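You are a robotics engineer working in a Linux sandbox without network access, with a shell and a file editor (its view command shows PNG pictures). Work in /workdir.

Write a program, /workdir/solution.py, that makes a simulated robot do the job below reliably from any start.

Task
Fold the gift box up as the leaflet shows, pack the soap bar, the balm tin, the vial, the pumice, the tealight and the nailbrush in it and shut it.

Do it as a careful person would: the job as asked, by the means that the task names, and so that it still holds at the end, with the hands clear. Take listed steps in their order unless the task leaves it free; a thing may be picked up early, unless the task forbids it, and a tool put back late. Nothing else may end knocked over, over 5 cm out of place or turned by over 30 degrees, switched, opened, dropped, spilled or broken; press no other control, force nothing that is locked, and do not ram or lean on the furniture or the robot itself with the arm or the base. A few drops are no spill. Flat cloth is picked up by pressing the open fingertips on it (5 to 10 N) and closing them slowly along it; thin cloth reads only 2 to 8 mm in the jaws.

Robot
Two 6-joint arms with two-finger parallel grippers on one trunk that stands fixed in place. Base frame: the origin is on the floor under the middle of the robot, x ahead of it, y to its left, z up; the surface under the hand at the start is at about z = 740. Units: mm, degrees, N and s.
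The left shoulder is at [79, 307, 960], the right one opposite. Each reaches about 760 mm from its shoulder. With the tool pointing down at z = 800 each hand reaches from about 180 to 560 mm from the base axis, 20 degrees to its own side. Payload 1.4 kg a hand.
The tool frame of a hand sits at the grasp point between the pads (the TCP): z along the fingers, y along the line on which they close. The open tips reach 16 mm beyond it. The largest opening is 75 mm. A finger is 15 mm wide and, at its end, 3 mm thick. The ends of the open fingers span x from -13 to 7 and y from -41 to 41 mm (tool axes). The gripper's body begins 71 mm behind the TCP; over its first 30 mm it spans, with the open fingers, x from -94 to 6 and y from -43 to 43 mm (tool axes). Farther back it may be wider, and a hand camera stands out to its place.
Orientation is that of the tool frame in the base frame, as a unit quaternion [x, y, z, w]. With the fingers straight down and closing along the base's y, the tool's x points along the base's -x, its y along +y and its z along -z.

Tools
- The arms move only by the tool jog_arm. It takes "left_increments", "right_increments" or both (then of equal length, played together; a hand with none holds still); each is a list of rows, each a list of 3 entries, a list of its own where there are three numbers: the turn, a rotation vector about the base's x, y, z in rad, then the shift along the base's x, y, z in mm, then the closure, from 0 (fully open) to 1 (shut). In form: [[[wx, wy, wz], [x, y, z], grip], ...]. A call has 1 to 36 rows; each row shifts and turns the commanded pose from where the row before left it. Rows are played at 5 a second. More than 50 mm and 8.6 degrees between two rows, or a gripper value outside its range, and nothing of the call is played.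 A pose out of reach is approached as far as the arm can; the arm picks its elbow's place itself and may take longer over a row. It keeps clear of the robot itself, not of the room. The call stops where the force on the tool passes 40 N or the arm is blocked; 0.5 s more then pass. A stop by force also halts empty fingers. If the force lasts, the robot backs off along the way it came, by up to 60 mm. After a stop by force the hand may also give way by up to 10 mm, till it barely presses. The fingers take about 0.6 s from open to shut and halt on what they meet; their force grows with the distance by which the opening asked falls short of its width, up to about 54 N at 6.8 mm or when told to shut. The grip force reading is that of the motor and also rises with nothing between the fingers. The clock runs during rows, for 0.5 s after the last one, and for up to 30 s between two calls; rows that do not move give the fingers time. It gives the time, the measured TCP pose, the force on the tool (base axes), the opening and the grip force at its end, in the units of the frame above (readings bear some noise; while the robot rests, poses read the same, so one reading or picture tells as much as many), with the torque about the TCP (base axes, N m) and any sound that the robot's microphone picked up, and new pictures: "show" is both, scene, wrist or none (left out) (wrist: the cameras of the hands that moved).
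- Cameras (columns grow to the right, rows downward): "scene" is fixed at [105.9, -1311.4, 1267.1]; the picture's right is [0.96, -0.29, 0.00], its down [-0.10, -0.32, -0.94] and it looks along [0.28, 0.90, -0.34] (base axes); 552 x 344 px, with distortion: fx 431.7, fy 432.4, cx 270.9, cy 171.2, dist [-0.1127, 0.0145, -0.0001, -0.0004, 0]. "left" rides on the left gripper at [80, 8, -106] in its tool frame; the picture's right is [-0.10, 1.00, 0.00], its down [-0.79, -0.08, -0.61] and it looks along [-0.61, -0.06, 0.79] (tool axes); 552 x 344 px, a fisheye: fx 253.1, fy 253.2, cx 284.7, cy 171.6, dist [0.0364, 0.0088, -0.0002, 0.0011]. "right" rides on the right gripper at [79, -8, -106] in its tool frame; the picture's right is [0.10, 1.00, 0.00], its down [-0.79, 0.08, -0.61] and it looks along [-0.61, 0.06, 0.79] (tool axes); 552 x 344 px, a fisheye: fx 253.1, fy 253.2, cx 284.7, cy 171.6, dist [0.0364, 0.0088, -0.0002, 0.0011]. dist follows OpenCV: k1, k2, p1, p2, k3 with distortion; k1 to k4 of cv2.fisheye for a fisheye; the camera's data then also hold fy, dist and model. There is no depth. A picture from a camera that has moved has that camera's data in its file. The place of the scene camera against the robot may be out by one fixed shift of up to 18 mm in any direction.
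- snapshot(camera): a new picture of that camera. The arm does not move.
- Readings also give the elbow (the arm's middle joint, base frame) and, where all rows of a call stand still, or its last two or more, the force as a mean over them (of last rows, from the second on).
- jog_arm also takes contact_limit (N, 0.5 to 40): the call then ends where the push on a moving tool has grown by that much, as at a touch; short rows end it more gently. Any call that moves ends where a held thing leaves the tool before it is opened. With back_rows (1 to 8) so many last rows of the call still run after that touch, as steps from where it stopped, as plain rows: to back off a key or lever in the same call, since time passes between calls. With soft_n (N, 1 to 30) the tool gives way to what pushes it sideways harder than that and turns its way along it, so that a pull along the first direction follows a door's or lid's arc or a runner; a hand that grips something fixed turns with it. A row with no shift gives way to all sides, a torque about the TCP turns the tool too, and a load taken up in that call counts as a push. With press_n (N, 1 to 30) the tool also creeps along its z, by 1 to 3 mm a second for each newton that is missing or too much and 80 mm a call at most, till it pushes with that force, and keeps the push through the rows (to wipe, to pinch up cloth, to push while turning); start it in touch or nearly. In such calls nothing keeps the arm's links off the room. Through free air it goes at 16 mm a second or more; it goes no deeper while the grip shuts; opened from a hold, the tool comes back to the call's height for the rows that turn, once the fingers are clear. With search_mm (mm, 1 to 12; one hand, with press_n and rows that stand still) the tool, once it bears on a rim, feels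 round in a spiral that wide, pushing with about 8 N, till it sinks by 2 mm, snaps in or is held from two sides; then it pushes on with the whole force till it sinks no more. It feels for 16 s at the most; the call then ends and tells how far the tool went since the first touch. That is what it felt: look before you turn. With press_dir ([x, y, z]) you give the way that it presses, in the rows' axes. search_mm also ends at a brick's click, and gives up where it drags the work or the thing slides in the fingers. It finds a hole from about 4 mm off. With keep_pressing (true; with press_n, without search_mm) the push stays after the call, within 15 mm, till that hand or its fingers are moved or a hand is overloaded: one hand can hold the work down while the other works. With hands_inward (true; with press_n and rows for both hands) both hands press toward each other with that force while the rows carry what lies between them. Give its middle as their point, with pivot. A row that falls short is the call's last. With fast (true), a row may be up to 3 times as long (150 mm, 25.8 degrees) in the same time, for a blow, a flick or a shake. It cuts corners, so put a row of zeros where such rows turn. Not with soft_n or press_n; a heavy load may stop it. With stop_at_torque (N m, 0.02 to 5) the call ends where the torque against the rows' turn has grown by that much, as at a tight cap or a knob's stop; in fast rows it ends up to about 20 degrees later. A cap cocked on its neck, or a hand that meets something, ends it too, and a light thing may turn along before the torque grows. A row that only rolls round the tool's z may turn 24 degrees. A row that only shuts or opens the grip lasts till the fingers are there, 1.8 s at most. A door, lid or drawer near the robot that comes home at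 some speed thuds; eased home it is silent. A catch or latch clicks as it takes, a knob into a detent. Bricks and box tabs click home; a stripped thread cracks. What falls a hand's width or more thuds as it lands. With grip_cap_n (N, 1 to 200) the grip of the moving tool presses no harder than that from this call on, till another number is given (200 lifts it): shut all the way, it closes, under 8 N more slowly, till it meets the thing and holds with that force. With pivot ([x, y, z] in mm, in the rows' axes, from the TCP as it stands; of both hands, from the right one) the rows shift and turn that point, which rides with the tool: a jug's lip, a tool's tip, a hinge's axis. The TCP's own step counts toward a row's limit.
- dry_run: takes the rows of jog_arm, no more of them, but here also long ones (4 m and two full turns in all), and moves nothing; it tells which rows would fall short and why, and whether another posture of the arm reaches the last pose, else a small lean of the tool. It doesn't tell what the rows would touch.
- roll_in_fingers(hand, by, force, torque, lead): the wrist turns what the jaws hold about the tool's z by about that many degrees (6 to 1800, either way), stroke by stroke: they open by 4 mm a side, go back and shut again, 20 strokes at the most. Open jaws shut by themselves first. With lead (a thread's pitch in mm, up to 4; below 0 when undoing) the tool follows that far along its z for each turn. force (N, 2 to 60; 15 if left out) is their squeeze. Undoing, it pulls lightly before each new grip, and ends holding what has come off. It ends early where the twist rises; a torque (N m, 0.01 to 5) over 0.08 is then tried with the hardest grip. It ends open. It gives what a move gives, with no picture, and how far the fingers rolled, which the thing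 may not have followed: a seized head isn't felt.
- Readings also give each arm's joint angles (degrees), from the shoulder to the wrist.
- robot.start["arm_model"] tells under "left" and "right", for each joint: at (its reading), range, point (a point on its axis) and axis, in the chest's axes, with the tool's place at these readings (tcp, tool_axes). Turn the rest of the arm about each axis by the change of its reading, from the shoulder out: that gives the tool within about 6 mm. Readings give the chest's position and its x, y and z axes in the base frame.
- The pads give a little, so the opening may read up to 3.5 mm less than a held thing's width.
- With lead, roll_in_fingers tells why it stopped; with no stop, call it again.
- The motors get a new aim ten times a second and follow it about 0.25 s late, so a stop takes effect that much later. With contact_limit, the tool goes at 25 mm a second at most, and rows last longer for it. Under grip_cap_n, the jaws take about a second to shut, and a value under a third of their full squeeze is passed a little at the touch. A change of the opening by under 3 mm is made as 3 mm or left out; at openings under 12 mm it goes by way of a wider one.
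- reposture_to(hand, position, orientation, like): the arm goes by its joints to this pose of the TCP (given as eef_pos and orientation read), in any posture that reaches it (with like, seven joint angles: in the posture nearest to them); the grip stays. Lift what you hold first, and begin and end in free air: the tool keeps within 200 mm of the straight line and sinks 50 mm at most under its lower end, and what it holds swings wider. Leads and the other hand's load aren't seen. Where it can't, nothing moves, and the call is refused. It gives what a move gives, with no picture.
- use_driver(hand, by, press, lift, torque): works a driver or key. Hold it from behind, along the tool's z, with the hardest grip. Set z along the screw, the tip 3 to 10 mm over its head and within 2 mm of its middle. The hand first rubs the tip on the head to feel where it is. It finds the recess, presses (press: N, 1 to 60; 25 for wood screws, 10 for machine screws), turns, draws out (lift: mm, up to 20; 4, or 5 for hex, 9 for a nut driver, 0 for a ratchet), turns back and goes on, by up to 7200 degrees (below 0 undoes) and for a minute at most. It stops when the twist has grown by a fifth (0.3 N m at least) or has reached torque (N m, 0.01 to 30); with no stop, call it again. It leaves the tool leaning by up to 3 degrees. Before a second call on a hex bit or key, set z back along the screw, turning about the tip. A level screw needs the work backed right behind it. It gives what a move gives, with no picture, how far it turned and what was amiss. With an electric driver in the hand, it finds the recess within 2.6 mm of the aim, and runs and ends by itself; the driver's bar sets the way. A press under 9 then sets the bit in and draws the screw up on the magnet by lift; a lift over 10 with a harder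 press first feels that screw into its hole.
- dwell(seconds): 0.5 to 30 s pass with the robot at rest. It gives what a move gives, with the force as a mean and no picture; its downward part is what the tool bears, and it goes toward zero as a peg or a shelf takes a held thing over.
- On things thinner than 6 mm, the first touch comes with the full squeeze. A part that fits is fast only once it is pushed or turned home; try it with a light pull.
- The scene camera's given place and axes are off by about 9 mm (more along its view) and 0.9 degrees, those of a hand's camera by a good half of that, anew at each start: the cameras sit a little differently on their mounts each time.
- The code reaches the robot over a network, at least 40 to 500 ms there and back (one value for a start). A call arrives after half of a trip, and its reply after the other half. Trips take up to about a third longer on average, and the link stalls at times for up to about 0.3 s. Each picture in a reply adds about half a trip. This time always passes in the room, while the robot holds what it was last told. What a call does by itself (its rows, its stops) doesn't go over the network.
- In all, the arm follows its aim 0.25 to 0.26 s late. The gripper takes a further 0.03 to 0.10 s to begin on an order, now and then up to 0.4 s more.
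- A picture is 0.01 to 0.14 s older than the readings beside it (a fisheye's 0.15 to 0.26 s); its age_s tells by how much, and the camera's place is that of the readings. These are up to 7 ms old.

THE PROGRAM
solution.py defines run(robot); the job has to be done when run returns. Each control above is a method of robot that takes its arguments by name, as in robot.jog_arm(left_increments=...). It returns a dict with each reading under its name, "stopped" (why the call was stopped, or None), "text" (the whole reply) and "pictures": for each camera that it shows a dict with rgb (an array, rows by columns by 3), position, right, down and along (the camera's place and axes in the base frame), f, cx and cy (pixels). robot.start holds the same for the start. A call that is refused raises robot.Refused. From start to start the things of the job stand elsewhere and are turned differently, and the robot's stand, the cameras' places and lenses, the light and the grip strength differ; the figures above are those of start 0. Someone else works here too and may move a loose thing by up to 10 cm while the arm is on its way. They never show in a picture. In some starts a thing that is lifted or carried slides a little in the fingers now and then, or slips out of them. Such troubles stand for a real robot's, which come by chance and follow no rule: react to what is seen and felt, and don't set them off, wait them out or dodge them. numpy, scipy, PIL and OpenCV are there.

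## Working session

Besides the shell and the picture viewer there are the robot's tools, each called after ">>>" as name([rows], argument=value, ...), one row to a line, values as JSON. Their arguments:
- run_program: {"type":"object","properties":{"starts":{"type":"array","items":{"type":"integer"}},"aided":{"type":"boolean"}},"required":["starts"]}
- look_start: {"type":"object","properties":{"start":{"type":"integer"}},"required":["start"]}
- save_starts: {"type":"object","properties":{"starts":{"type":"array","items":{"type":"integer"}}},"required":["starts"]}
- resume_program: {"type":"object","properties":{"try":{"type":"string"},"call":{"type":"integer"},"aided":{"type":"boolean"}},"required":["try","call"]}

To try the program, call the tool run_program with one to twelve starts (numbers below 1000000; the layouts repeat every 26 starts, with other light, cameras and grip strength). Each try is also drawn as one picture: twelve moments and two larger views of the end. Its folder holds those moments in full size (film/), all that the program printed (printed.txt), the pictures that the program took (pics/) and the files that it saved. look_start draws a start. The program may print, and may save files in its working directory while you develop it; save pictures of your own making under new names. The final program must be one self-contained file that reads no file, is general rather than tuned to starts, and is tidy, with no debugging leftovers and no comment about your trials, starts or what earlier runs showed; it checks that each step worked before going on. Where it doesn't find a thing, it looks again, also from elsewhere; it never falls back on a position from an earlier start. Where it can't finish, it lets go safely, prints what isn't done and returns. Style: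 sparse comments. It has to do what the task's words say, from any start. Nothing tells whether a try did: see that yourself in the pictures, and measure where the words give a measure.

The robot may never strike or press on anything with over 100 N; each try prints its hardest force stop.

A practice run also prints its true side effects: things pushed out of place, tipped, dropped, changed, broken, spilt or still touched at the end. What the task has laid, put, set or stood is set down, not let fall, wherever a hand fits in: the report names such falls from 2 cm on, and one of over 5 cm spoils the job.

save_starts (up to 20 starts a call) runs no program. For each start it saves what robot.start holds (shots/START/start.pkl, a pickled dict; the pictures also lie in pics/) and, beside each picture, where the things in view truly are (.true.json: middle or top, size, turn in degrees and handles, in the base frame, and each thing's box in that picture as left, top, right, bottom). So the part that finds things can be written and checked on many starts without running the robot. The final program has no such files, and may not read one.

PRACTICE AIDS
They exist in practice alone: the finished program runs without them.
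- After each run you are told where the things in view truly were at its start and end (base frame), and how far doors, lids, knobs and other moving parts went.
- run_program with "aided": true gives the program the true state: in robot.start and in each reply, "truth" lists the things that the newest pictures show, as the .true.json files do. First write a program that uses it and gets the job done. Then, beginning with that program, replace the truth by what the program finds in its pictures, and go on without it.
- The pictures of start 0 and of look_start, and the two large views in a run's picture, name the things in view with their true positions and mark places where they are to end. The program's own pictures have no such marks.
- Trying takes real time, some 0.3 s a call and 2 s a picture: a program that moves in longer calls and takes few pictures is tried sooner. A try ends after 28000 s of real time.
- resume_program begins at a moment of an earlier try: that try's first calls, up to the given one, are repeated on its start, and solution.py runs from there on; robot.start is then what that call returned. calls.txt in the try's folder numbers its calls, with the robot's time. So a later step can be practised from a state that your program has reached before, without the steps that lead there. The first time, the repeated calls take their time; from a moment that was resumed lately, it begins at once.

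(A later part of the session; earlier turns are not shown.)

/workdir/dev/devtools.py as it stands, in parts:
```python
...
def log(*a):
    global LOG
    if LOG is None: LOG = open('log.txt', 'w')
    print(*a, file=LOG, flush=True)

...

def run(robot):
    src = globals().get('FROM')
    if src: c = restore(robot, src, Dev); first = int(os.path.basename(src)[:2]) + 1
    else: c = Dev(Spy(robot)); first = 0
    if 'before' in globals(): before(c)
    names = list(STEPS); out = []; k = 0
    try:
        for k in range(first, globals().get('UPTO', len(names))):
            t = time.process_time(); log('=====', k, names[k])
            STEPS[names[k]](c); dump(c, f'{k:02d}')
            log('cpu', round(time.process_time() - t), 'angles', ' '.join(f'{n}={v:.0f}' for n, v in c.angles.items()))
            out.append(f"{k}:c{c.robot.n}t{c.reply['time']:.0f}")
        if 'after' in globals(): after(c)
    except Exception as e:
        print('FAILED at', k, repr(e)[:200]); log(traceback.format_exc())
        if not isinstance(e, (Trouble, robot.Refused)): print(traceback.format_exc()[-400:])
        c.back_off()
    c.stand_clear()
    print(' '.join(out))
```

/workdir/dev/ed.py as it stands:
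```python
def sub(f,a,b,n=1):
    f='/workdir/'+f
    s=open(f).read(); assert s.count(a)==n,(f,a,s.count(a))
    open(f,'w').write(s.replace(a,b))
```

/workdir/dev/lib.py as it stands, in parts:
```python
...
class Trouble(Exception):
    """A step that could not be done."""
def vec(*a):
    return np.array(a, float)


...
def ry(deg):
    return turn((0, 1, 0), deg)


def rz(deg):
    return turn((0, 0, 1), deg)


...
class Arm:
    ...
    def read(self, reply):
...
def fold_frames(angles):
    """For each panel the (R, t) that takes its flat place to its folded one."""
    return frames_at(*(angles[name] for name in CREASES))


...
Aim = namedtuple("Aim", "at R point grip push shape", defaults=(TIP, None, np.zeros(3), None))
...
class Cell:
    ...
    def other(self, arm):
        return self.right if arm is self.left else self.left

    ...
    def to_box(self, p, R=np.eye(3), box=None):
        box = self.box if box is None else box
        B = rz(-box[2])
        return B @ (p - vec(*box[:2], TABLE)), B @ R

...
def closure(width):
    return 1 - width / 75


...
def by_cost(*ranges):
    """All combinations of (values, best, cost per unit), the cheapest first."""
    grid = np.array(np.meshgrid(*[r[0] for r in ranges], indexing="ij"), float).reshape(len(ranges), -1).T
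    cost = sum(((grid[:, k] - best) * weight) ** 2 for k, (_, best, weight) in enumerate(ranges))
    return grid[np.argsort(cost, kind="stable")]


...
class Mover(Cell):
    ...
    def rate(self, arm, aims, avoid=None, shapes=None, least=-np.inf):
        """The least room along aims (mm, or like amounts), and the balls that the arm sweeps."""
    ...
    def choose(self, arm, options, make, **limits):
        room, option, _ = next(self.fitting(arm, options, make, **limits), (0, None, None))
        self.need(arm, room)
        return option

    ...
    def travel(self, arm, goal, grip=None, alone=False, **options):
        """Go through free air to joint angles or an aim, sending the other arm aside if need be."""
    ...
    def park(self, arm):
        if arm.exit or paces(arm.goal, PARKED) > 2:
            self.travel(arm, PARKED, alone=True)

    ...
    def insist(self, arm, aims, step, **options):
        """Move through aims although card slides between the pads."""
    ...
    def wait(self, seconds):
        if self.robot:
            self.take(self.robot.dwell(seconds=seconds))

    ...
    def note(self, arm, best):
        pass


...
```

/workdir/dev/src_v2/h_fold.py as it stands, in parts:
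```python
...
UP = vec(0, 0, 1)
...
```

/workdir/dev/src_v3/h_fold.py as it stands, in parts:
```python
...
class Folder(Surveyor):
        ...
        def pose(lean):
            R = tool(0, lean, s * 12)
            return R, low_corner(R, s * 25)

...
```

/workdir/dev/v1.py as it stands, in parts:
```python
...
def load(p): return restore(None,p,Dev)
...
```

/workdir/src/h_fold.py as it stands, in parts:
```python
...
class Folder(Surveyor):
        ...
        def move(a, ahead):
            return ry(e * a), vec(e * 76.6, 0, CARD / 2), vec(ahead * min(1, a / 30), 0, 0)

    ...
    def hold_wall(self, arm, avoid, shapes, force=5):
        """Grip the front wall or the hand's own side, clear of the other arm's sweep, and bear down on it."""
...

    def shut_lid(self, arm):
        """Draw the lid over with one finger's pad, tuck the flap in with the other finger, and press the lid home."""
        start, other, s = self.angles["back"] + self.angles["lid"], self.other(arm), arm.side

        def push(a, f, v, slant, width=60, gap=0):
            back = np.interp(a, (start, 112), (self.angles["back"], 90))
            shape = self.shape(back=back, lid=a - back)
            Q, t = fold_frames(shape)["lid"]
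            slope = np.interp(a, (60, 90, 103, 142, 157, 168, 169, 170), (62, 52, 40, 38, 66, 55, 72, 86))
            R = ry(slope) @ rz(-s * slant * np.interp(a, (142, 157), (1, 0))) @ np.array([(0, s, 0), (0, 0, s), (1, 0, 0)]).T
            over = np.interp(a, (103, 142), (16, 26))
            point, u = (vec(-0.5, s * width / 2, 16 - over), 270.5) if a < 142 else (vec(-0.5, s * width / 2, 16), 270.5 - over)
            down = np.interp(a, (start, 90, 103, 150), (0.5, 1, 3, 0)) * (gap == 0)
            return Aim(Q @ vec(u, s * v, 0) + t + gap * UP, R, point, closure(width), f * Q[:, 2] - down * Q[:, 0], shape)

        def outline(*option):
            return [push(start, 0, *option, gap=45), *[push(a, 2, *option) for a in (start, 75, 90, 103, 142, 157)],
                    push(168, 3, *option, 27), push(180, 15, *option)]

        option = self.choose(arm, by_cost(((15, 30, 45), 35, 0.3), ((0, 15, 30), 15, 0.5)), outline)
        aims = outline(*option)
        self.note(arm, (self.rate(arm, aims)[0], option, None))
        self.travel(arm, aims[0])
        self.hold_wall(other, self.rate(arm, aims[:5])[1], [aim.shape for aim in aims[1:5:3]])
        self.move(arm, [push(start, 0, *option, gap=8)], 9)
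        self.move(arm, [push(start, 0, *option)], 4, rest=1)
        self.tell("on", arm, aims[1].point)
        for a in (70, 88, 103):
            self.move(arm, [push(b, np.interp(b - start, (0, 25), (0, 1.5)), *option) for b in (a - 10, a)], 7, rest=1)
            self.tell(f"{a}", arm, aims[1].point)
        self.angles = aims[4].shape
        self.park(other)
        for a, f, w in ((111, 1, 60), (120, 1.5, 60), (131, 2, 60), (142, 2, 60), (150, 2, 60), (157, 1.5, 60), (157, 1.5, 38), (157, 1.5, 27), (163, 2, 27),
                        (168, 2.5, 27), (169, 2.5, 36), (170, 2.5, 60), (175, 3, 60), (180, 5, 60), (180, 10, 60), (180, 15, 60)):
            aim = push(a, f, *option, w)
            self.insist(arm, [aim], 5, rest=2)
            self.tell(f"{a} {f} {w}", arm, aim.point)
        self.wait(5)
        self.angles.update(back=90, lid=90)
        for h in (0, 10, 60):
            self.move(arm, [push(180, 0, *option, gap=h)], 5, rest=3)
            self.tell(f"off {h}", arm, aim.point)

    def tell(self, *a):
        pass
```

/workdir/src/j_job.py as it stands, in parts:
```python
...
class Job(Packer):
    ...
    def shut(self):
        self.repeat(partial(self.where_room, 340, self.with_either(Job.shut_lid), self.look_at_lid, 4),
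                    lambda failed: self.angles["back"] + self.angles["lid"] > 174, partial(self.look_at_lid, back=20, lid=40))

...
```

```bash
cd /workdir && for s in 1 5 24; do echo "--- $s"; awk '/===== 10/,0' runs/062_start$s/log.txt | cut -c1-200 | head -48; done; cat src/i_pack.py
```

```text
--- 1
===== 10 shut the lid
 plan right [30, 15] None 24
 plan left [0, -30, 55] None 11
hold front t1073 c469 l tip[-74,30,22] lag[-1,-0,1] P[-0.1,1.0,1.0] w8.6 box[330.0,-10.0,-2.0] z743.0 tilt1 
on t1077 c472 r tip[214,-32,137] lag[-0,-2,0] P[0.7,0.5,-1.1] w60.1 box[330.0,-10.0,-2.0] z743.0 tilt1 
70 t1080 c473 r tip[153,-31,177] lag[-2,-1,-1] P[-0.6,0.2,-0.2] w60.1 box[330.0,-10.0,-2.0] z743.0 tilt1 lid=16
88 t1082 c474 r tip[97,-30,189] lag[-2,-0,-4] P[-0.8,0.1,-0.7] w60.1 box[330.0,-10.0,-2.0] z742.0 tilt1 lid=21
103 t1085 c475 r tip[46,-32,179] lag[-5,-2,-13] P[0.0,-0.0,-0.9] w60.1 box[330.0,-10.0,-2.0] z742.0 tilt1 lid=25
111 1 60 t1094 c479 r tip[24,-33,175] lag[-2,-3,-11] P[-1.3,-0.1,0.2] w60.1 back=89
120 1.5 60 t1096 c480 r tip[5,-33,170] lag[-0,-3,-7] P[-1.2,0.3,-0.2] w60.1 box[328.0,-10.0,-3.0] lid=30 inner=90
131 2 60 t1098 c481 r tip[-19,-33,156] lag[-2,-3,-5] P[0.0,0.6,-1.2] w60.1 box[327.0,-11.0,-3.0] lid=41
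142 2 60 t1100 c482 r tip[-16,-27,124] lag[-0,3,-1] P[-1.5,-0.4,-0.5] w60.1 lid=50 wingR=87
150 2 60 t1102 c483 r tip[-25,-29,111] lag[1,1,-0] P[-1.2,0.3,-1.1] w60.1 lid=58
157 1.5 60 t1104 c484 r tip[-30,-29,100] lag[1,1,2] P[-0.6,0.2,-1.8] w60.1 lid=64
157 1.5 38 t1105 c485 r tip[-33,-28,99] lag[-1,2,0] P[0.0,0.1,-1.8] w38.2 box[327.0,-12.0,-3.0] flap=99 lid=65
157 1.5 27 t1107 c486 r tip[-36,-29,97] lag[-4,2,-2] P[0.8,-0.0,-1.6] w25.2 flap=115 lid=68
163 2 27 t1108 c487 r tip[-40,-28,83] lag[-4,2,-4] P[0.6,-0.2,-1.5] w25.2 lid=75
168 2.5 27 t1110 c488 r tip[-43,-28,73] lag[-4,2,-4] P[0.5,-0.2,-1.5] w25.2 flap=113 lid=81
169 2.5 36 t1112 c489 r tip[-42,-29,72] lag[-2,1,-3] P[-0.1,0.2,-1.6] w36.4 box[328.0,-12.0,-3.0] flap=95
170 2.5 60 t1113 c490 r tip[-37,-29,74] lag[3,1,1] P[-0.7,0.2,-3.0] w59.5 flap=92
175 3 60 t1115 c491 r tip[-39,-29,61] lag[2,1,-1] P[-0.6,-0.1,-2.6] w59.5 lid=87
180 5 60 t1116 c492 r tip[-41,-29,49] lag[0,1,-4] P[-0.3,-0.1,-3.3] w59.5 flap=89 lid=91
180 10 60 t1118 c493 r tip[-43,-30,45] lag[-1,-0,-7] P[-0.5,-0.1,-7.1] w59.8 
180 15 60 t1119 c494 r tip[-43,-30,45] lag[-1,0,-7] P[-0.4,-0.1,-12.4] w59.8 
off 0 t1126 c496 r tip[-43,-31,47] lag[-1,-1,-6] P[-0.2,0.6,0.5] w59.5 
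off 10 t1128 c497 r tip[-42,-29,63] lag[-0,1,0] P[0.1,0.4,-0.4] w59.5 
off 60 t1131 c498 r tip[-42,-29,113] lag[0,1,0] P[-0.2,0.5,-0.2] w59.5 
 saw 500 right 333,-16,-3 d4.7,-3.9,-0.3 n212 0.84 back=90±0.5(90) lid=85±0.7(92)
CHECKPOINT 10 call 500
cpu 1 angles front=89 top=90 inner=90 back=90 lid=85 flap=83 sideL=89 fearL=90 bearL=85 wingL=85 sideR=89 fearR=90 bearR=90 wingR=85
--- 5
===== 10 shut the lid
 plan right [30, 15] None 22
 plan left [0, -45, 45] None 13
hold front t1239 c567 l tip[-71,42,24] lag[2,-3,3] P[-0.1,1.3,-1.8] w8.6 box[340.0,-5.0,-1.0] top=84
on t1243 c570 r tip[214,-29,141] lag[0,1,3] P[0.2,-0.1,-1.2] w59.7 
70 t1246 c571 r tip[153,-27,180] lag[-2,3,2] P[-0.3,-0.2,-1.3] w59.7 lid=16
88 t1249 c572 r tip[96,-28,192] lag[-3,2,-1] P[-0.2,-0.3,-1.2] w59.7 lid=20
103 t1251 c573 r tip[47,-29,184] lag[-5,1,-8] P[0.9,-0.3,-2.3] w59.7 lid=25
111 1 60 t1261 c577 r tip[24,-30,179] lag[-2,-0,-7] P[-1.6,-1.1,-0.1] w59.7 back=89
120 1.5 60 t1263 c578 r tip[4,-31,172] lag[-2,-1,-5] P[-1.0,-0.5,-0.7] w59.7 lid=31
131 2 60 t1265 c579 r tip[-17,-31,159] lag[-0,-1,-2] P[-1.5,-0.5,-1.6] w59.7 lid=41
142 2 60 t1267 c580 r tip[-17,-26,126] lag[-1,4,1] P[-0.4,-1.0,-2.2] w59.7 box[340.0,-5.0,-2.0] lid=52 wingR=87
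150 2 60 t1269 c581 r tip[-28,-25,110] lag[-2,5,-2] P[-1.0,-0.9,-1.2] w59.7 box[339.0,-5.0,-2.0] lid=61
157 1.5 60 t1270 c582 r tip[-32,-27,99] lag[-0,3,0] P[-1.1,-0.6,-0.6] w59.7 box[339.0,-6.0,-2.0] lid=66
157 1.5 38 t1271 c583 r tip[-36,-29,96] lag[-4,1,-2] P[0.1,-0.2,-0.7] w37.6 box[338.0,-6.0,-2.0] lid=68
157 1.5 27 t1273 c584 r tip[-38,-29,95] lag[-6,1,-4] P[0.5,-0.2,-0.6] w27.1 box[339.0,-6.0,-2.0] flap=89
163 2 27 t1274 c585 r tip[-41,-30,87] lag[-5,-0,-0] P[1.2,-0.2,-2.9] w27.1 lid=73
168 2.5 27 t1276 c586 r tip[-41,-30,86] lag[-2,0,9] P[3.9,0.3,-7.8] w27.4 box[340.0,-6.0,-2.0] flap=83 lid=78
169 2.5 36 t1278 c587 r tip[-39,-28,81] lag[0,2,6] P[0.5,-0.1,-5.0] w37.0 flap=73 lid=80
170 2.5 60 t1279 c588 r tip[-41,-29,71] lag[-1,1,-2] P[-0.6,-0.2,-1.4] w60.1 flap=67
175 3 60 t1281 c589 r tip[-42,-28,63] lag[-1,2,1] P[-0.1,-0.5,-2.9] w60.1 flap=54 lid=83
180 5 60 t1282 c590 r tip[-43,-28,57] lag[-1,2,5] P[0.8,-0.4,-6.8] w59.7 flap=35 lid=86
180 10 60 t1284 c591 r tip[-43,-28,54] lag[-1,2,2] P[0.5,-0.3,-11.0] w60.1 flap=18
180 15 60 t1285 c592 r tip[-43,-28,52] lag[-2,2,0] P[0.4,-0.3,-15.2] w60.1 flap=10 lid=88
off 0 t1292 c594 r tip[-42,-29,54] lag[0,1,2] P[-0.1,-0.2,-1.9] w59.7 
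off 10 t1294 c595 r tip[-42,-29,62] lag[0,1,0] P[-0.6,0.2,0.2] w60.1 flap=31 lid=85
off 60 t1297 c596 r tip[-42,-29,113] lag[-0,1,0] P[-0.6,0.2,0.2] w60.1 lid=70
 saw 598 right 334,-5,-2 d-5.6,1.2,-0.0 n264 0.87 back=48±0.9(52) lid=57±1.0(53)
 plan right [30, 15] None 25
 plan left [0, -30, 55] None 11
hold front t1310 c602 l tip[-74,31,22] lag[-0,1,0] P[-0.0,-0.7,-0.8] w8.6 box[342.0,-7.0,-2.0] inner=98 lid=52 wingR=85
on t1314 c605 r tip[72,-33,172] lag[-2,-3,-6] P[0.3,-0.5,-1.3] w60.1 flap=34 lid=62
70 t1319 c606 r tip[157,-31,170] lag[-3,-1,-4] P[-1.6,-0.5,2.4] w60.1 flap=36 lid=40
88 t1321 c607 r tip[116,-33,180] lag[-0,-3,-3] P[-1.5,-0.4,1.0] w60.1 lid=46
103 t1323 c608 r tip[78,-33,179] lag[-0,-3,-1] P[-1.0,-0.4,0.1] w60.1 lid=54
111 1 60 t1333 c612 r tip[26,-37,172] lag[-5,-7,-14] P[-0.5,0.1,0.3] w60.1 lid=60
120 1.5 60 t1335 c613 r tip[6,-34,172] lag[-0,-4,-4] P[-1.7,0.1,-0.5] w60.1 box[332.0,-5.0,-4.0] 
131 2 60 t1338 c614 r tip[-12,-31,170] lag[5,-1,9] P[-2.4,0.3,-3.3] w60.1 box[321.0,-2.0,-6.0] 
142 2 60 t1340 c615 r tip[-4,-24,154] lag[12,6,29] P[-3.1,-0.3,-6.8] w60.4 box[314.0,-1.0,-8.0] 
150 2 60 t1342 c616 r tip[-5,-24,147] lag[20,6,36] P[-2.6,0.8,-8.7] w60.7 
157 1.5 60 t1343 c617 r tip[-2,-23,135] lag[29,7,36] P[-3.3,0.7,-9.3] w60.7 
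157 1.5 38 t1344 c618 r tip[-10,-21,123] lag[22,9,25] P[-2.6,0.0,-7.3] w38.0 box[298.0,3.0,-10.0] bearR=108 back=67
157 1.5 27 t1345 c619 r tip[-12,-22,122] lag[20,8,23] P[-1.9,-0.1,-7.6] w29.0 box[294.0,4.0,-10.0] 
   >> 620 stopped in row 5 (right hand): the held thing left the tool; the commanded pose is now the measured one
163 2 27 t1351 c621 r tip[-13,-18,119] lag[24,12,32] P[-1.6,-0.2,-9.3] w27.1 box[291.0,6.0,-9.0] flap=50 bearR=102
168 2.5 27 t1353 c622 r tip[-12,-17,119] lag[27,13,42] P[-2.1,0.4,-10.6] w27.1 box[291.0,6.0,-8.0] flap=57 bearR=110
169 2.5 36 t1356 c623 r tip[-6,-15,109] lag[33,15,34] P[-2.7,0.3,-11.5] w37.3 box[289.0,7.0,-9.0] flap=52 bearR=94 back=64
170 2.5 60 t1358 c624 r tip[-0,-14,99] lag[40,16,26] P[-5.1,0.1,-7.6] w61.1 box[288.0,8.0,-9.0] 
--- 24
===== 10 shut the lid
 plan right [30, 15] None 22
 plan left [0, -30, 55] None 11
hold front t1152 c494 l tip[-72,30,24] lag[1,0,2] P[1.0,-3.3,-2.8] w8.8 box[337.0,-41.0,-3.0] 
on t1157 c497 r tip[223,-30,129] lag[-1,-0,3] P[0.9,0.4,-2.2] w59.8 
70 t1160 c498 r tip[158,-30,176] lag[-0,0,1] P[-1.1,0.1,-1.0] w59.8 lid=16
88 t1163 c499 r tip[102,-30,191] lag[0,0,-0] P[-0.6,0.2,-2.0] w59.8 lid=20
103 t1165 c500 r tip[51,-29,188] lag[-2,1,-3] P[0.7,0.0,-4.0] w59.8 lid=27
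111 1 60 t1176 c504 r tip[23,-31,179] lag[-3,-1,-7] P[0.3,-0.4,-2.0] w59.6 back=88
120 1.5 60 t1178 c505 r tip[5,-32,173] lag[-1,-2,-4] P[-0.7,-0.1,-1.8] w59.8 lid=30
131 2 60 t1180 c506 r tip[-19,-32,159] lag[-2,-2,-2] P[1.3,0.6,-2.8] w59.8 lid=41
142 2 60 t1183 c507 r tip[-19,-28,122] lag[-3,2,-3] P[3.0,0.4,-3.6] w59.6 box[335.0,-42.0,-3.0] lid=52
150 2 60 t1184 c508 r tip[-28,-28,109] lag[-3,2,-2] P[0.7,-0.1,-2.9] w59.6 box[334.0,-42.0,-4.0] lid=60 wingR=87
157 1.5 60 t1186 c509 r tip[-34,-29,97] lag[-2,1,-1] P[0.6,-0.1,-2.8] w59.6 lid=66
157 1.5 38 t1188 c510 r tip[-39,-30,93] lag[-8,0,-5] P[1.0,-0.4,-1.6] w37.8 box[333.0,-42.0,-4.0] flap=81 lid=70
157 1.5 27 t1189 c511 r tip[-40,-31,94] lag[-8,-0,-5] P[1.6,-0.2,-2.0] w25.2 box[334.0,-43.0,-4.0] flap=93
163 2 27 t1190 c512 r tip[-42,-31,86] lag[-6,-1,-1] P[2.6,-0.1,-4.4] w25.2 lid=76
168 2.5 27 t1192 c513 r tip[-43,-31,85] lag[-4,-1,8] P[6.3,0.3,-10.2] w25.6 box[335.0,-43.0,-3.0] flap=91 lid=78
169 2.5 36 t1194 c514 r tip[-38,-29,83] lag[1,1,8] P[1.6,0.2,-8.1] w35.9 
170 2.5 60 t1196 c515 r tip[-33,-28,81] lag[7,2,8] P[-0.6,0.1,-7.0] w60.1 
175 3 60 t1198 c516 r tip[-33,-28,81] lag[9,2,18] P[1.4,0.2,-13.6] w59.8 
180 5 60 t1199 c517 r tip[-31,-29,80] lag[10,1,27] P[3.2,0.5,-20.5] w59.8 
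180 10 60 t1201 c518 r tip[-32,-29,79] lag[10,1,27] P[3.4,0.5,-25.0] w59.8 
180 15 60 t1202 c519 r tip[-33,-32,76] lag[9,-2,23] P[3.1,0.4,-28.5] w59.8 top=89 inner=90
off 0 t1210 c521 r tip[-31,-29,80] lag[11,1,28] P[3.3,0.0,-17.6] w59.6 box[336.0,-43.0,-3.0] 
off 10 t1212 c522 r tip[-32,-28,81] lag[10,2,19] P[0.7,0.4,-9.7] w59.8 
off 60 t1215 c523 r tip[-42,-30,112] lag[-0,0,-0] P[-0.5,0.2,-0.2] w59.8 box[332.0,-42.0,-4.0] 
 saw 525 right 331,-45,-4 d-0.7,-2.8,0.1 n267 0.95 back=86±0.4(86) lid=78±0.3(78)
TROUBLE there is no place on the table where the hands have room t1217 c525 back=86
 saw 527 right 332,-44,-4 d-0.5,-1.9,0.1 n270 0.91 back=86±0.4(86) lid=78±0.3(78)
TROUBLE there is no place on the table where the hands have room t1222 c527 
 saw 529 right 331,-44,-4 d-0.6,-2.1,0.1 n273 0.93 back=86±0.4(86) lid=78±0.3(78)
TROUBLE there is no place on the table where the hands have room t1227 c529 
 saw 531 right 332,-44,-4 d-0.4,-2.3,0.1 n273 0.93 back=86±0.4(86) lid=78±0.3(78)
Traceback (most recent call last):
  File "solution.py", line 2300, in run
    STEPS[names[k]](c); dump(c, f'{k:02d}')
    ~~~~~~~~~~~~~~~^^^
  File "solution.py", line 2155, in shut
    self.repeat(partial(self.where_room, 340, self.with_either(Job.shut_lid), self.look_at_lid, 4),
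    ~~~~~~~~~~~^^^^^^^^^^^^^^^^^^^^^^^^^^^^^^^^^^^^^^^^^^^^^^^^^^^^^^^^^^^^^^^^^^^^^^^^^^^^^^^^^^^^
  File "solution.py", line 2079, in repeat
    raise trouble or Trouble("it did not come out as it should")
  File "solution.py", line 2064, in attempt
    act()
    ~~~^^


# ---------------------------------------------------------------- packing

# The things go in two behind each other, in three files across the box.
FILES = {56: ("vial", "balm tin"), 0: ("soap bar", "pumice"), -56: ("nailbrush", "tealight")}
LOAD = vec(*[(x, 0, 8, 20) for x in (-16, 0, 16)])


def around(thing, at, heading, lean, tilt, width):
    """The fingers either side of a thing that rests at a place, their slanted edge facing the heading."""
    R = rz(heading) @ ry(-lean) @ rx(tilt) @ DOWN
    deep = 2 + 7 * cos(lean) + 7.5 * abs(sin(lean)) + thing.wide / 2 * abs(sin(tilt))
    return Aim(at, R, TIP - (0, 0, 7) - deep * R[2], closure(min(75, width)))


def raised(aim, mm, **changes):
    return aim._replace(at=aim.at + mm * UP, **changes)


class Packer(Folder):
    def __init__(self, robot):
        super().__init__(robot)
        self.packed = {}

    def slots(self, name):
        """The free places for a thing in the box."""
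        v, pair = next((v, pair) for v, pair in FILES.items() if name in pair)
        long, mate = THINGS[name].long, pair[1 - pair.index(name)]
        gap = (134 - long - THINGS[mate].long) / 3
        rows = [vec(-64 + gap + long / 2, v, CARD), vec(70 - gap - long / 2, v, CARD)]
        if mate in self.packed:
            return [max(rows, key=lambda slot: abs(slot[0] - self.packed[mate][0]))]
        return rows[::-1]

    def finger_room(self, aim, name):
        fingers = self.fingers(aim)
        others = [block for key, block in self.blocks.items() if key != name and block.top > BOARD_TOP]
        return min(gap_to_blocks(fingers, others), self.gap_to_box(fingers, self.angles, ("floor",)))

    def plan_carry(self, arm, name, goals, ways):
        """Aims to take a thing across (way 0) or along (90) and to set it down at a goal (place, headings), with the room they have."""
        thing, spot = THINGS[name], self.spots[name]
        at, turn = self.to_box(spot.at)[0], spot.turn - self.box[2]
        headings = [turn + way + flip for way in ways for flip in (0, 180)] if thing.long > thing.wide else range(-150, 181, 30)
        best = 2, None, None

        def room(aim, lift):
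            return min(self.finger_room(aim, name) + 4, self.rate(arm, [aim, raised(aim, lift)], least=2)[0])

        for lean, tilt in by_cost(((0, 10, 20, 30, 40), 14, 1), ((-8, 0, 8), 0, 3)):
            takes = [around(thing, at, h, lean, tilt, 24 + (thing.wide if abs(sin(h - turn)) < 0.5 else thing.long)) for h in headings]
            take_room, take = max(((min(16, room(aim, 80)), aim) for aim in takes), key=lambda r: r[0])
            if take_room <= best[0]:
                continue
            width = 75 * (1 - take.grip) - 16
            for change in (0, -8, 8):
                puts = [around(thing, place, h, lean + change, tilt, width)._replace(point=take.point) for place, turns in goals for h in turns]
                put_room, put = max(((min(12, room(aim, 85)), aim) for aim in puts), key=lambda r: r[0])
                best = max(best, (min(take_room, put_room) - abs(change) / 4, take, put), key=lambda b: b[0])
            if best[0] >= 8:
                break
        return best

    def carry(self, arm, name, take, put):
        thing, width = THINGS[name], 75 * (1 - put.grip) - 8
        self.travel(arm, raised(take, 70), rest=2)
        before = self.spots[name]
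        if name not in self.spot_things(arm, self.photograph(arm), before.at, 60):
            return
        shift = rz(-self.box[2]) @ (self.spots[name].at - before.at)
        if np.linalg.norm(shift) > 15 or thing.long > thing.wide and abs(wrap(self.spots[name].turn - before.turn, 180)) > 10:
            return
        take = take._replace(at=take.at + shift)
        self.move(arm, [raised(take, 28)], 14, rest=1)
        self.settle(arm)
        self.move(arm, [take], 6, rest=1)
        self.tell("around " + name, arm, take.point)
        self.move(arm, [take._replace(grip=SHUT)], rest=6, grip_cap_n=14)
        self.tell("gripped", arm, take.point)
        self.expect(arm, width - 7, width + 4, "the " + name)
        del self.blocks[name]
        try:
            self.move(arm, [raised(take, 80, grip=SHUT)], 12)
            arm.load = LOAD
            self.travel(arm, raised(put, 85, grip=SHUT))
            arm.load = LOAD[:0]
            self.expect(arm, width - 7, width + 4, "the " + name)
            self.move(arm, [raised(put, 30, grip=SHUT)], 10, rest=1)
            self.settle(arm)
            self.insist(arm, [put._replace(grip=SHUT, push=-1.5 * UP)], 5, rest=2)
            self.tell("down", arm, take.point)
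        finally:
            p, R = arm.pose()
            self.spots[name] = before._replace(at=vec(*(p + R @ take.point)[:2], TABLE))
        self.move(arm, [put], rest=3, grip_cap_n=200)
        self.move(arm, [raised(put, 28)], 6)
        self.move(arm, [raised(put, 85)], 16)

    def lies_well(self, name):
        """Whether a thing is in the tray and leaves room for the flap and the wings."""
        thing, spot = THINGS[name], self.spots[name]
        at, R = self.to_box(spot.at, rz(spot.turn))
        half = np.abs(R[:2, :2]) @ (thing.long, thing.wide) / 2 if thing.long > thing.wide else thing.wide / 2
        return (at[:2] - half > (-63, -95)).all() and (at[:2] + half < (76, 95)).all()

    def look_in_box(self, arm):
        self.look(arm, vec(15, 0, 15), {"back": 6, "lid": 6}, 270)
        return self.spot_things(arm, self.shots[-1].pic, self.to_world(np.zeros(3))[0], 100)

    def pack(self, name):
        spot = self.spots[name]
        arm = self.nearest_arm(spot.at)
        self.park(self.other(arm))
        if name not in self.look_for_things(arm, spot.at, 230, 120)[0]:
            self.search([name], spot.at)
            return
        round_one = THINGS[name].long == THINGS[name].wide
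        room, take, put = self.plan_carry(arm, name, [(slot, (0, -25, 25) if round_one else (0,)) for slot in self.slots(name)], (0,))
        inside = take is not None
        if not inside:
            near = [vec(*(board.at + rz(board.turn)[:2, 0] * k), BOARD_TOP) for board in self.boards for k in (-80, -40, 0, 40, 80)]
            near = [p for p in near if all(np.linalg.norm(p - s.at) > 70 for s in self.spots.values())]
            near = sorted(near, key=lambda p: np.linalg.norm(p[:2] - (400, 280 * arm.side)))[:2]
            goals = [(self.to_box(p)[0], heading(p - arm.points[0]) - self.box[2] + vec(0, -30, 30)) for p in near]
            room, take, put = self.plan_carry(arm, name, goals, (0, 90)) if goals else (0, None, None)
        self.note(arm, (room, put and put.at, None))
        self.need(arm, room)
        self.carry(arm, name, take, put)
        if inside and self.in_tray(self.spots[name].at) and name in self.look_in_box(arm) and self.lies_well(name):
            self.packed[name] = put.at
```

```bash
cd /workdir && cat dev/ed.py && python - <<'E'
import re
p='src/h_fold.py'; s=open(p).read()
i=s.index('    def shut_lid(self, arm):'); j=s.index('    def tell(self, *a):')
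new='''    def shut_lid(self, arm):
        """Draw the lid over with one finger, pinch the flap in with the other, and press the lid home."""
        start, s = min(165, self.angles["back"] + self.angles["lid"]), arm.side
        upright = start + 1, min(157, start + 1.22 * (90 - self.angles["back"]))

        def push(a, f, v, slant, width=60, gap=0, slope=None):
            back = np.interp(a, (start, max(upright)), (self.angles["back"], 90))
            shape = self.shape(back=back, lid=a - back)
            Q, t = fold_frames(shape)["lid"]
            slope = slope or np.interp(a, (60, 90, 103, 142, 157, 170), (62, 52, 40, 38, 66, 53))
            R = ry(slope) @ rz(-s * slant * np.interp(a, (142, 157), (1, 0))) @ np.array([(0, s, 0), (0, 0, s), (1, 0, 0)]).T
            over = np.interp(a, (103, 142), (16, 26))
            point, u = (vec(-0.5, s * width / 2, 16 - over), 270.5) if a < 142 else (vec(-0.5, s * width / 2, 16), 270.5 - over)
            down = np.interp(a, (start, start + 30, start + 45), (0.5, 1, 3)) * np.interp(a, (120, 150), (1, 0)) * (gap == 0)
            return Aim(Q @ vec(u, s * v, 0) + t + gap * UP, R, point, closure(width), f * Q[:, 2] - down * Q[:, 0], shape)

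        held = np.arange(start, min(start + 50, 122), 9)
        free = [a for a in (112, 122, 132, 142, 150, 157) if a > max([start, *held]) + 3]
        tuck = max(start, 157)

        def outline(*option):
            return [push(start, 0, *option, gap=45), *[push(a, 2, *option) for a in (*held, *free[-3::2])],
                    push(169, 3, *option, 20), push(180, 15, *option, slope=86)]

        def behind(aim):
            p, R = self.to_box(*arm.pose())
            return (p + R @ aim.point - aim.at)[2] if self.robot else 0

        option = self.choose(arm, by_cost(((15, 30, 45), 35, 0.3), ((0, 15, 30), 15, 0.5)), outline)
        aims = outline(*option)
        self.note(arm, (self.rate(arm, aims)[0], option, None))
        self.travel(arm, aims[0])
        if len(held) > 1:
            self.hold_wall(self.other(arm), self.rate(arm, aims[:len(held) + 1])[1], [aims[1].shape, aims[len(held)].shape])
        self.move(arm, [push(start, 0, *option, gap=8)], 9)
        self.move(arm, [push(start, 0, *option)], 4, rest=1)
        self.tell("on", arm, aims[1].point)
        self.move(arm, [push(a, min(1.5, (a - start) / 15), *option) for a in held], 7, rest=1)
        self.tell("drawn", arm, aims[len(held)].point)
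        self.angles = aims[len(held)].shape
        self.park(self.other(arm))
        self.move(arm, [push(a, 1.8, *option) for a in free], 5, rest=2)
        for _ in range(3):
            pinch = push(tuck, 1.5, *option, 19)
            self.tell("over", arm, push(tuck, 1.5, *option).point)
            self.insist(arm, [push(tuck, 1.5, *option, 34)._replace(push=vec(0.5, 0, -1.5)), pinch._replace(grip=closure(15))], 4, rest=5, grip_cap_n=6)
            self.tell("pinched", arm, pinch.point)
            low = push(169, 2, *option, 19)._replace(grip=closure(15))
            self.insist(arm, [push(163, 2, *option, 19)._replace(grip=closure(15)), low], 4, rest=2)
            self.tell(f"low {behind(low):.0f}", arm, pinch.point)
            if behind(low) < 6:
                break
            self.insist(arm, [push(tuck - 4, 1, *option, 19)._replace(grip=closure(15)), push(tuck, 1.5, *option)], 5, rest=2)
        else:
            raise Trouble("the flap catches on the front wall")
        for a, f, width, slope in ((170, 2.5, 34, 72), (171, 2.5, 60, 86), (176, 3, 60, 86), (180, 5, 60, 86), (180, 14, 60, 86)):
            aim = push(a, f, *option, width, slope=slope)
            self.insist(arm, [aim], 5, rest=2, grip_cap_n=200)
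            self.tell(f"{a} {f} {behind(aim):.0f}", arm, aim.point)
            if behind(aim) > 12:
                raise Trouble("the lid does not go down")
        self.wait(5)
        self.angles.update(back=90, lid=90)
        self.move(arm, [push(180, 0, *option, gap=h, slope=86) for h in (0, 10, 60)], 5)
        self.tell("off", arm, aim.point)

'''
open(p,'w').write(s[:i]+new+s[j:])
p='src/j_job.py'; s=open(p).read()
s=s.replace('self.angles["back"] + self.angles["lid"] > 174','not failed and self.angles["back"] + self.angles["lid"] > 170')
open(p,'w').write(s)
E
cat > dev/e33.py <<'E'
import glob
def pick(robot):
    p = np.array(robot.start['left_eef_pos']); best = None
    for f in glob.glob(PATTERN):
        d, ad, n = pickle.load(open(f, 'rb'))
        e = np.abs(np.array(d['reply']['left_eef_pos']) - p).max() + np.abs(np.array(d['reply']['right_eef_pos']) - robot.start['right_eef_pos']).max() + abs(d['reply']['time'] - robot.start['time'])
        if best is None or e < best[0]: best = e, f
    return best[1]
E
grep -n "FROM" dev/e3[0-2].py | head; cat dev/build.py
```

```text
def sub(f,a,b,n=1):
    f='/workdir/'+f
    s=open(f).read(); assert s.count(a)==n,(f,a,s.count(a))
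    open(f,'w').write(s.replace(a,b))
dev/e30.py:1:FROM='/workdir/runs/059_start1/05.state'
import sys,glob
parts=sorted(glob.glob('/workdir/src/[a-y]_*.py'))
s=''.join(open(p).read() for p in parts)
open('/workdir/dev/lib.py','w').write(s)
if len(sys.argv)>1: s+='\n\n'+open('/workdir/dev/devtools.py').read()+'\n\n'+open(sys.argv[1]).read()
else: s+=open('/workdir/src/z_run.py').read()
open('/workdir/solution.py','w').write(s)
```

```bash
cd /workdir && python - <<'E'
import sys; sys.path.insert(0,'dev')
from ed import sub
sub('src/j_job.py','not failed and self.angles["back"] + self.angles["lid"] > 170','self.angles["back"] + self.angles["lid"] > 170')
sub('dev/devtools.py',"""    src = globals().get('FROM')
""","""    src = globals().get('FROM')
    if src and '*' in src: src = pick(robot, src)
""")
sub('dev/devtools.py',"def run(robot):","""def pick(robot, pattern):
    import glob
    def miss(f):
        r = pickle.load(open(f, 'rb'))[0]['reply']
        return sum(np.abs(np.array(r[k]) - robot.start[k]).max() for k in ('left_eef_pos', 'right_eef_pos')) + 0.01 * abs(r['time'] - robot.start['time'])
    best = min(glob.glob(pattern), key=miss); log('FROM', best, miss(best))
    return best

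def run(robot):""")
E
echo "FROM='/workdir/runs/062_start*/09.state'" > dev/e33.py; python dev/build.py dev/e33.py; ls runs | tail -8
```

```text
061_start3
061_start5
062_start1
062_start24
062_start5
062_start7
063_start5
063_start7
```

>>> resume_program(try="062_start24", call=489, aided=true)

```text
start 24: the program ran to its end; ended at 1455 s after 121 calls; force stops 0; side effects: none; picture: runs/064_start24/film.png
truly, at the start (base frame, mm): gift box middle [333.0, -167.0, 741.0], turned -103.0 degrees; soap bar middle [578.0, 199.0, 757.0], turned 114.0 degrees; gift box inside top [335.0, -167.0, 743.0], turned -103.0 degrees; balm tin middle [498.0, 171.0, 757.0], turned 100.0 degrees; vial middle [418.0, 143.0, 757.0], turned 107.0 degrees; pumice middle [518.0, -537.0, 757.0], turned -144.0 degrees; tealight middle [459.0, -476.0, 756.0], turned -136.0 degrees; nailbrush middle [400.0, -415.0, 757.0], turned -130.0 degrees; yellow t-shirt middle [492.0, 431.0, 773.0], its own corners (two of the hem, then the upper outer ends) [[507.0, 475.0, 741.0], [511.0, 420.0, 741.0], [511.0, 332.0, 741.0], [441.0, 476.0, 741.0]], the middle of its top edge [490.0, 401.0, 797.0], 19% lying open; brush board middle [459.0, -476.0, 744.0], turned -136.0 degrees; muslin middle [504.0, -703.0, 754.0], its own corners [[494.0, -633.0, 741.0], [440.0, -678.0, 741.0], [534.0, -741.0, 767.0], [579.0, -671.0, 741.0]], 22% lying open; soap board middle [498.0, 171.0, 744.0], turned 110.0 degrees; gift box right side middle [303.0, -294.0, 741.0], turned to 0.0 degrees (shut 90.0, open 0.0); gift box right back ear middle [401.0, -318.0, 741.0], turned to 0.0 degrees (shut 90.0, open 0.0); gift box right front ear middle [203.0, -271.0, 741.0], turned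 to -0.0 degrees (shut 90.0, open 0.0); gift box right lid wing middle [500.0, -331.0, 741.0], turned to 0.0 degrees (shut 90.0, open 0.0)
truly, at the end (base frame, mm): gift box middle [340.0, -40.0, 741.0], turned -96.0 degrees; soap bar middle [305.0, -31.0, 752.0], turned 174.0 degrees; gift box inside top [342.0, -41.0, 743.0], turned -96.0 degrees; balm tin middle [376.0, 14.0, 752.0], turned -119.0 degrees; vial middle [317.0, 18.0, 752.0], turned 170.0 degrees; pumice middle [365.0, -50.0, 752.0], turned 173.0 degrees; tealight middle [362.0, -106.0, 751.0], turned -18.0 degrees; nailbrush middle [310.0, -97.0, 752.0], turned 173.0 degrees; gift box right lid wing middle [426.0, -154.0, 854.0], turned to 85.5 degrees (shut 90.0, open 0.0); yellow t-shirt middle [492.0, 431.0, 773.0], its own corners (two of the hem, then the upper outer ends) [[507.0, 475.0, 741.0], [511.0, 420.0, 741.0], [511.0, 332.0, 741.0], [441.0, 476.0, 741.0]], the middle of its top edge [490.0, 401.0, 797.0], 19% lying open; brush board middle [459.0, -476.0, 744.0], turned -136.0 degrees; gift box lid flap middle [443.0, -52.0, 926.0], turned to 77.8 degrees (shut 90.0, open 0.0); gift box right side middle [328.0, -147.0, 766.0], turned to 89.0 degrees (shut 90.0, open 0.0); gift box right back ear middle [404.0, -128.0, 766.0], turned to 90.0 degrees (shut 90.0, open 0.0); gift box left lid wing middle [449.0, 53.0, 854.0], turned to 81.9 degrees (shut 90.0, open 0.0); gift box right front ear middle [258.0, -109.0, 767.0], turned to 89.6 degrees (shut 90.0, open 0.0)
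truly, parts that move: gift box right side turns from 90 (shut) to 0 (open) degrees: 0 at the start, 0 to 158.5 on the way, 89 at the end; gift box right back ear turns from 90 (shut) to 0 (open) degrees: 0 at the start, -70.7 to 152.7 on the way, 90 at the end; gift box right front ear turns from 90 (shut) to 0 (open) degrees: -0 at the start, -70.8 to 147.8 on the way, 89.6 at the end; gift box right lid wing turns from 90 (shut) to 0 (open) degrees: 0 at the start, 0 to 146.6 on the way, 85.5 at the end; gift box left front ear turns from 90 (shut) to 0 (open) degrees: -0 at the start, -29.6 to 146.8 on the way, 89.6 at the end; gift box left side turns from 90 (shut) to 0 (open) degrees: 0 at the start, 0 to 147.3 on the way, 89 at the end; gift box left back ear turns from 90 (shut) to 0 (open) degrees: 0 at the start, -29.6 to 155 on the way, 90.4 at the end; gift box wall top turns from 90 (shut) to 0 (open) degrees: -0 at the start, -0 to 97.4 on the way, 85.7 at the end
  c508 TROUBLE the lid does not go down
FAILED at 10 Trouble('it did not come out as it should')
```

```bash
cd /workdir && cut -c1-190 runs/064_start24/log.txt | head -70
```

```text
FROM /workdir/runs/062_start24/09.state 0.4039999999999213
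===== 10 shut the lid
 plan right [30, 15] None 22
 plan left [0, -45, 45] None 14
hold front t1151 c494 l tip[-73,46,23] lag[1,1,1] P[0.5,-2.0,-3.3] w8.8 
on t1156 c497 r tip[222,-29,129] lag[-2,1,3] P[1.0,0.2,-2.3] w59.8 
drawn t1162 c498 r tip[97,-29,190] lag[-3,1,-1] P[0.4,0.0,-4.6] w59.8 lid=24
over t1179 c503 r tip[-33,-29,99] lag[-1,1,0] P[0.3,-0.1,-3.0] w60.1 box[326.0,-42.0,-6.0] flap=76 lid=63 wingR=87
pinched t1183 c505 r tip[-32,-30,102] lag[-0,-0,3] P[0.9,0.0,-5.2] w55.4 box[327.0,-41.0,-6.0] flap=89
low 4 t1187 c507 r tip[-39,-30,79] lag[0,0,4] P[2.0,-0.2,-5.8] w55.4 box[330.0,-41.0,-6.0] lid=73
170 2.5 50 t1189 c508 r tip[5,-26,123] lag[45,4,50] P[-0.6,1.4,-20.3] w38.6 box[331.0,-36.0,-8.0] flap=121 lid=58
TROUBLE the lid does not go down t1189 c508 
 saw 512 right 314,-41,-9 d-1.0,-3.0,0.4 n362 0.89 back=49±0.7(48) lid=36±0.8(38)
 plan left [-20, -10] None 4
hold sideL t1208 c517 l tip[-19,106,18] lag[1,-1,-0] P[-0.0,0.3,-1.0] w2.1 box[314.0,-42.0,-9.0] 
hold sideR t1208 c517 r tip[-21,-108,16] lag[-1,-1,-2] P[0.1,-0.3,1.7] w2.1 
 saw 526 right 337,-42,-5 d-1.8,-1.6,-0.1 n254 0.86 back=49±0.9 lid=36±1.1(37)
 plan left [30, 15] None 19
 plan right [0, -30, 55] None 8
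hold front t1239 c531 r tip[-73,-28,22] lag[1,2,0] P[-0.3,-2.5,2.9] w8.8 box[338.0,-40.0,-5.0] flap=90 lid=43
on t1244 c534 l tip[130,27,200] lag[7,-3,18] P[0.5,-0.3,-2.6] w59.6 flap=128 lid=59
drawn t1248 c535 l tip[13,31,174] lag[-1,1,-1] P[0.6,-0.3,-1.7] w59.8 box[338.0,-40.0,-6.0] flap=96 lid=63
over t1262 c539 l tip[-40,34,92] lag[-8,4,-6] P[1.3,0.2,-1.1] w59.6 back=47
pinched t1266 c541 l tip[-39,32,93] lag[-7,2,-6] P[0.5,-0.2,0.0] w13.7 
low -7 t1269 c543 l tip[-46,35,68] lag[-7,5,-7] P[0.3,-0.2,-0.1] w13.7 
170 2.5 -7 t1271 c544 l tip[-48,33,66] lag[-8,3,-7] P[-0.0,0.0,0.1] w33.8 
171 2.5 -5 t1273 c545 l tip[-46,30,66] lag[-6,0,-5] P[0.2,0.2,-0.6] w59.8 
176 3 -6 t1275 c546 l tip[-48,33,55] lag[-7,3,-6] P[0.4,0.0,-1.1] w59.8 
180 5 -11 t1276 c547 l tip[-51,35,42] lag[-9,5,-11] P[0.4,-0.2,-1.1] w59.8 
180 14 -31 t1278 c548 l tip[-68,42,21] lag[-26,12,-31] P[0.4,0.1,-1.2] w59.8 
off t1288 c550 l tip[-43,29,112] lag[-1,-1,-1] P[-0.2,-0.3,0.5] w59.8 
 saw 553 right 338,-42,-6 d0.1,-2.1,0.5 n278 0.89 back=46±0.7(47) lid=39±0.8(37)
 plan left [30, 15] None 19
 plan right [0, -30, 55] None 6
hold front t1314 c558 r tip[-73,-28,22] lag[1,2,0] P[-0.3,-2.4,2.5] w8.8 box[339.0,-40.0,-6.0] inner=94 flap=91 lid=43
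on t1319 c561 l tip[131,27,199] lag[6,-3,18] P[1.5,-0.8,-3.8] w59.6 flap=128 lid=58
drawn t1323 c562 l tip[14,32,173] lag[-1,2,-1] P[0.1,-0.1,-2.1] w59.8 flap=96 lid=66
over t1337 c566 l tip[-38,32,93] lag[-7,2,-6] P[1.4,0.0,-1.3] w59.8 
pinched t1341 c568 l tip[-39,32,94] lag[-7,2,-5] P[0.7,-0.2,-0.6] w15.8 
low -6 t1345 c570 l tip[-45,34,69] lag[-6,4,-6] P[0.4,-0.4,-0.1] w15.8 
170 2.5 -6 t1347 c571 l tip[-48,34,67] lag[-8,4,-6] P[0.6,-0.3,-0.8] w33.8 
171 2.5 -5 t1348 c572 l tip[-48,33,65] lag[-7,3,-5] P[0.1,-0.1,-0.4] w59.4 
176 3 -5 t1350 c573 l tip[-48,33,56] lag[-7,3,-5] P[0.7,-0.1,-1.8] w59.4 
180 5 -11 t1352 c574 l tip[-53,36,41] lag[-11,6,-11] P[0.5,-0.4,-0.4] w59.4 
180 14 -31 t1353 c575 l tip[-68,43,22] lag[-26,13,-31] P[0.2,-0.2,-0.6] w59.6 
off t1363 c577 l tip[-43,30,113] lag[-2,-0,0] P[-0.2,-0.2,0.4] w59.4 
 saw 580 right 339,-43,-6 d0.3,-2.7,0.2 n273 0.88 back=46±0.7(47) lid=39±0.8(37)
 plan left [30, 15] None 20
 plan right [0, -30, 55] None 6
hold front t1391 c585 r tip[-71,-30,21] lag[2,0,-1] P[-0.1,-0.9,1.4] w8.8 box[340.0,-40.0,-6.0] flap=86 lid=41
on t1396 c588 l tip[134,29,199] lag[9,-1,18] P[0.3,-0.8,-2.7] w59.4 flap=129 lid=57
drawn t1400 c589 l tip[15,33,173] lag[-1,2,-1] P[-0.3,-0.2,-1.7] w59.6 flap=95 lid=66
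over t1414 c593 l tip[-38,34,94] lag[-7,4,-5] P[1.2,-0.0,-1.4] w59.4 wingL=82
pinched t1418 c595 l tip[-39,34,95] lag[-7,4,-4] P[-0.0,-0.2,0.6] w16.6 
low -8 t1421 c597 l tip[-45,35,67] lag[-6,5,-8] P[-0.4,-0.3,0.8] w16.6 
170 2.5 -7 t1423 c598 l tip[-47,34,66] lag[-7,4,-7] P[-0.3,-0.2,0.4] w33.6 
171 2.5 -4 t1425 c599 l tip[-46,32,67] lag[-6,2,-4] P[0.2,-0.0,-0.6] w60.1 
176 3 -5 t1427 c600 l tip[-48,34,55] lag[-6,4,-5] P[0.1,-0.2,-0.3] w60.1 
180 5 -11 t1428 c601 l tip[-51,36,41] lag[-9,6,-11] P[0.3,-0.2,-0.5] w60.1 
180 14 -31 t1430 c602 l tip[-66,42,21] lag[-24,12,-31] P[0.2,-0.0,-0.8] w60.1 
off t1439 c604 l tip[-43,29,113] lag[-1,-1,1] P[0.2,-0.4,-0.4] w60.1 
 saw 607 right 341,-43,-6 d0.6,-2.9,-0.1 n287 0.89 back=47±0.7(47) lid=39±0.8(37)
Traceback (most recent call last):
  File "solution.py", line 2332, in run
    STEPS[names[k]](c); dump(c, f'{k:02d}')
    ~~~~~~~~~~~~~~~^^^
  File "solution.py", line 2178, in shut
    self.repeat(partial(self.where_room, 340, self.with_either(Job.shut_lid), self.look_at_lid, 4),
    ~~~~~~~~~~~^^^^^^^^^^^^^^^^^^^^^^^^^^^^^^^^^^^^^^^^^^^^^^^^^^^^^^^^^^^^^^^^^^^^^^^^^^^^^^^^^^^^
```

```bash
cd /workdir && python - <<'E'
import sys; sys.path.insert(0,'dev')
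from ed import sub
f='src/h_fold.py'
sub(f,"return Aim(Q @ vec(u, s * v, 0) + t + gap * UP, R, point,","return Aim(Q @ vec(u, s * v, 0) + t + R @ (0, s * min(8, gap), min(0, 8 - gap)), R, point,")
sub(f,"held = np.arange(start, min(start + 50, 122), 9)","held = np.linspace(start, np.clip(start + 40, 105, 125), 7) if start < 120 else [start]")
sub(f,"if a > max([start, *held]) + 3]","if a > held[-1] + 3]")
sub(f,"return [push(start, 0, *option, gap=45), *[","return [push(start, 0, *option, gap=60), *[")
sub(f,"closure(15))], 4, rest=5, grip_cap_n=6)","closure(18))], 4, rest=3, grip_cap_n=16)")
sub(f,"closure(15)","closure(18)",3)
sub(f,"for h in (0, 10, 60)], 5)","for h in (0, 20, 70)], 5)")
E
python dev/build.py dev/e33.py
```

```text
(no output)
```

>>> resume_program(try="062_start24", call=489, aided=true)

```text
start 24: the program ran to its end; ended at 1212 s after 27 calls; force stops 0; side effects: none; picture: runs/065_start24/film.png
truly, at the start (base frame, mm): gift box middle [333.0, -167.0, 741.0], turned -103.0 degrees; soap bar middle [578.0, 199.0, 757.0], turned 114.0 degrees; gift box inside top [335.0, -167.0, 743.0], turned -103.0 degrees; balm tin middle [498.0, 171.0, 757.0], turned 100.0 degrees; vial middle [418.0, 143.0, 757.0], turned 107.0 degrees; pumice middle [518.0, -537.0, 757.0], turned -144.0 degrees; tealight middle [459.0, -476.0, 756.0], turned -136.0 degrees; nailbrush middle [400.0, -415.0, 757.0], turned -130.0 degrees; yellow t-shirt middle [492.0, 431.0, 773.0], its own corners (two of the hem, then the upper outer ends) [[507.0, 475.0, 741.0], [511.0, 420.0, 741.0], [511.0, 332.0, 741.0], [441.0, 476.0, 741.0]], the middle of its top edge [490.0, 401.0, 797.0], 19% lying open; brush board middle [459.0, -476.0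, 744.0], turned -136.0 degrees; muslin middle [504.0, -703.0, 754.0], its own corners [[494.0, -633.0, 741.0], [440.0, -678.0, 741.0], [534.0, -741.0, 767.0], [579.0, -671.0, 741.0]], 22% lying open; soap board middle [498.0, 171.0, 744.0], turned 110.0 degrees; gift box right side middle [303.0, -294.0, 741.0], turned to 0.0 degrees (shut 90.0, open 0.0); gift box right back ear middle [401.0, -318.0, 741.0], turned to 0.0 degrees (shut 90.0, open 0.0); gift box right front ear middle [203.0, -271.0, 741.0], turned to -0.0 degrees (shut 90.0, open 0.0); gift box right lid wing middle [500.0, -331.0, 741.0], turned to 0.0 degrees (shut 90.0, open 0.0)
truly, at the end (base frame, mm): gift box middle [329.0, -43.0, 741.0], turned -95.0 degrees; soap bar middle [295.0, -34.0, 752.0], turned 175.0 degrees; gift box inside top [330.0, -44.0, 743.0], turned -95.0 degrees; balm tin middle [365.0, 13.0, 752.0], turned -118.0 degrees; vial middle [304.0, 16.0, 752.0], turned 172.0 degrees; pumice middle [355.0, -52.0, 752.0], turned 175.0 degrees; tealight middle [355.0, -109.0, 751.0], turned -18.0 degrees; nailbrush middle [300.0, -101.0, 752.0], turned 174.0 degrees; yellow t-shirt middle [492.0, 431.0, 773.0], its own corners (two of the hem, then the upper outer ends) [[507.0, 475.0, 741.0], [511.0, 420.0, 741.0], [511.0, 332.0, 741.0], [441.0, 476.0, 741.0]], the middle of its top edge [490.0, 401.0, 797.0], 19% lying open; brush board middle [459.0, -476.0, 744.0], turned -136.0 degrees; gift box right side middle [319.0, -150.0, 766.0], turned to 89.5 degrees (shut 90.0, open 0.0); gift box right lid wing middle [321.0, -146.0, 768.0], turned to 87.8 degrees (shut 90.0, open 0.0); gift box right back ear middle [394.0, -129.0, 766.0], turned to 90.0 degrees (shut 90.0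, open 0.0); gift box right front ear middle [248.0, -114.0, 766.0], turned to 89.6 degrees (shut 90.0, open 0.0); soap board middle [498.0, 171.0, 744.0], turned 110.0 degrees; gift box left side middle [339.0, 63.0, 766.0], turned to 89.5 degrees (shut 90.0, open 0.0)
truly, parts that move: gift box right side turns from 90 (shut) to 0 (open) degrees: 0 at the start, 0 to 89.5 on the way, 89.5 at the end; gift box right back ear turns from 90 (shut) to 0 (open) degrees: 0 at the start, 0 to 90 on the way, 90 at the end; gift box right front ear turns from 90 (shut) to 0 (open) degrees: -0 at the start, -0 to 89.6 on the way, 89.6 at the end; gift box right lid wing turns from 90 (shut) to 0 (open) degrees: 0 at the start, 0 to 87.8 on the way, 87.8 at the end; gift box wall top turns from 90 (shut) to 0 (open) degrees: 87.2 at the start, 86.6 to 87.6 on the way, 86.6 at the end; gift box inner wall turns from 90 (shut) to 0 (open) degrees: 91.9 at the start, 91.9 to 93.1 on the way, 92.5 at the end; gift box left back ear turns from 90 (shut) to 0 (open) degrees: 89.9 at the start, 89.9 to 89.9 on the way, 89.9 at the end; gift box left side turns from 90 (shut) to 0 (open) degrees: 89.1 at the start, 89.1 to 89.5 on the way, 89.5 at the end
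10:c515t1208
```

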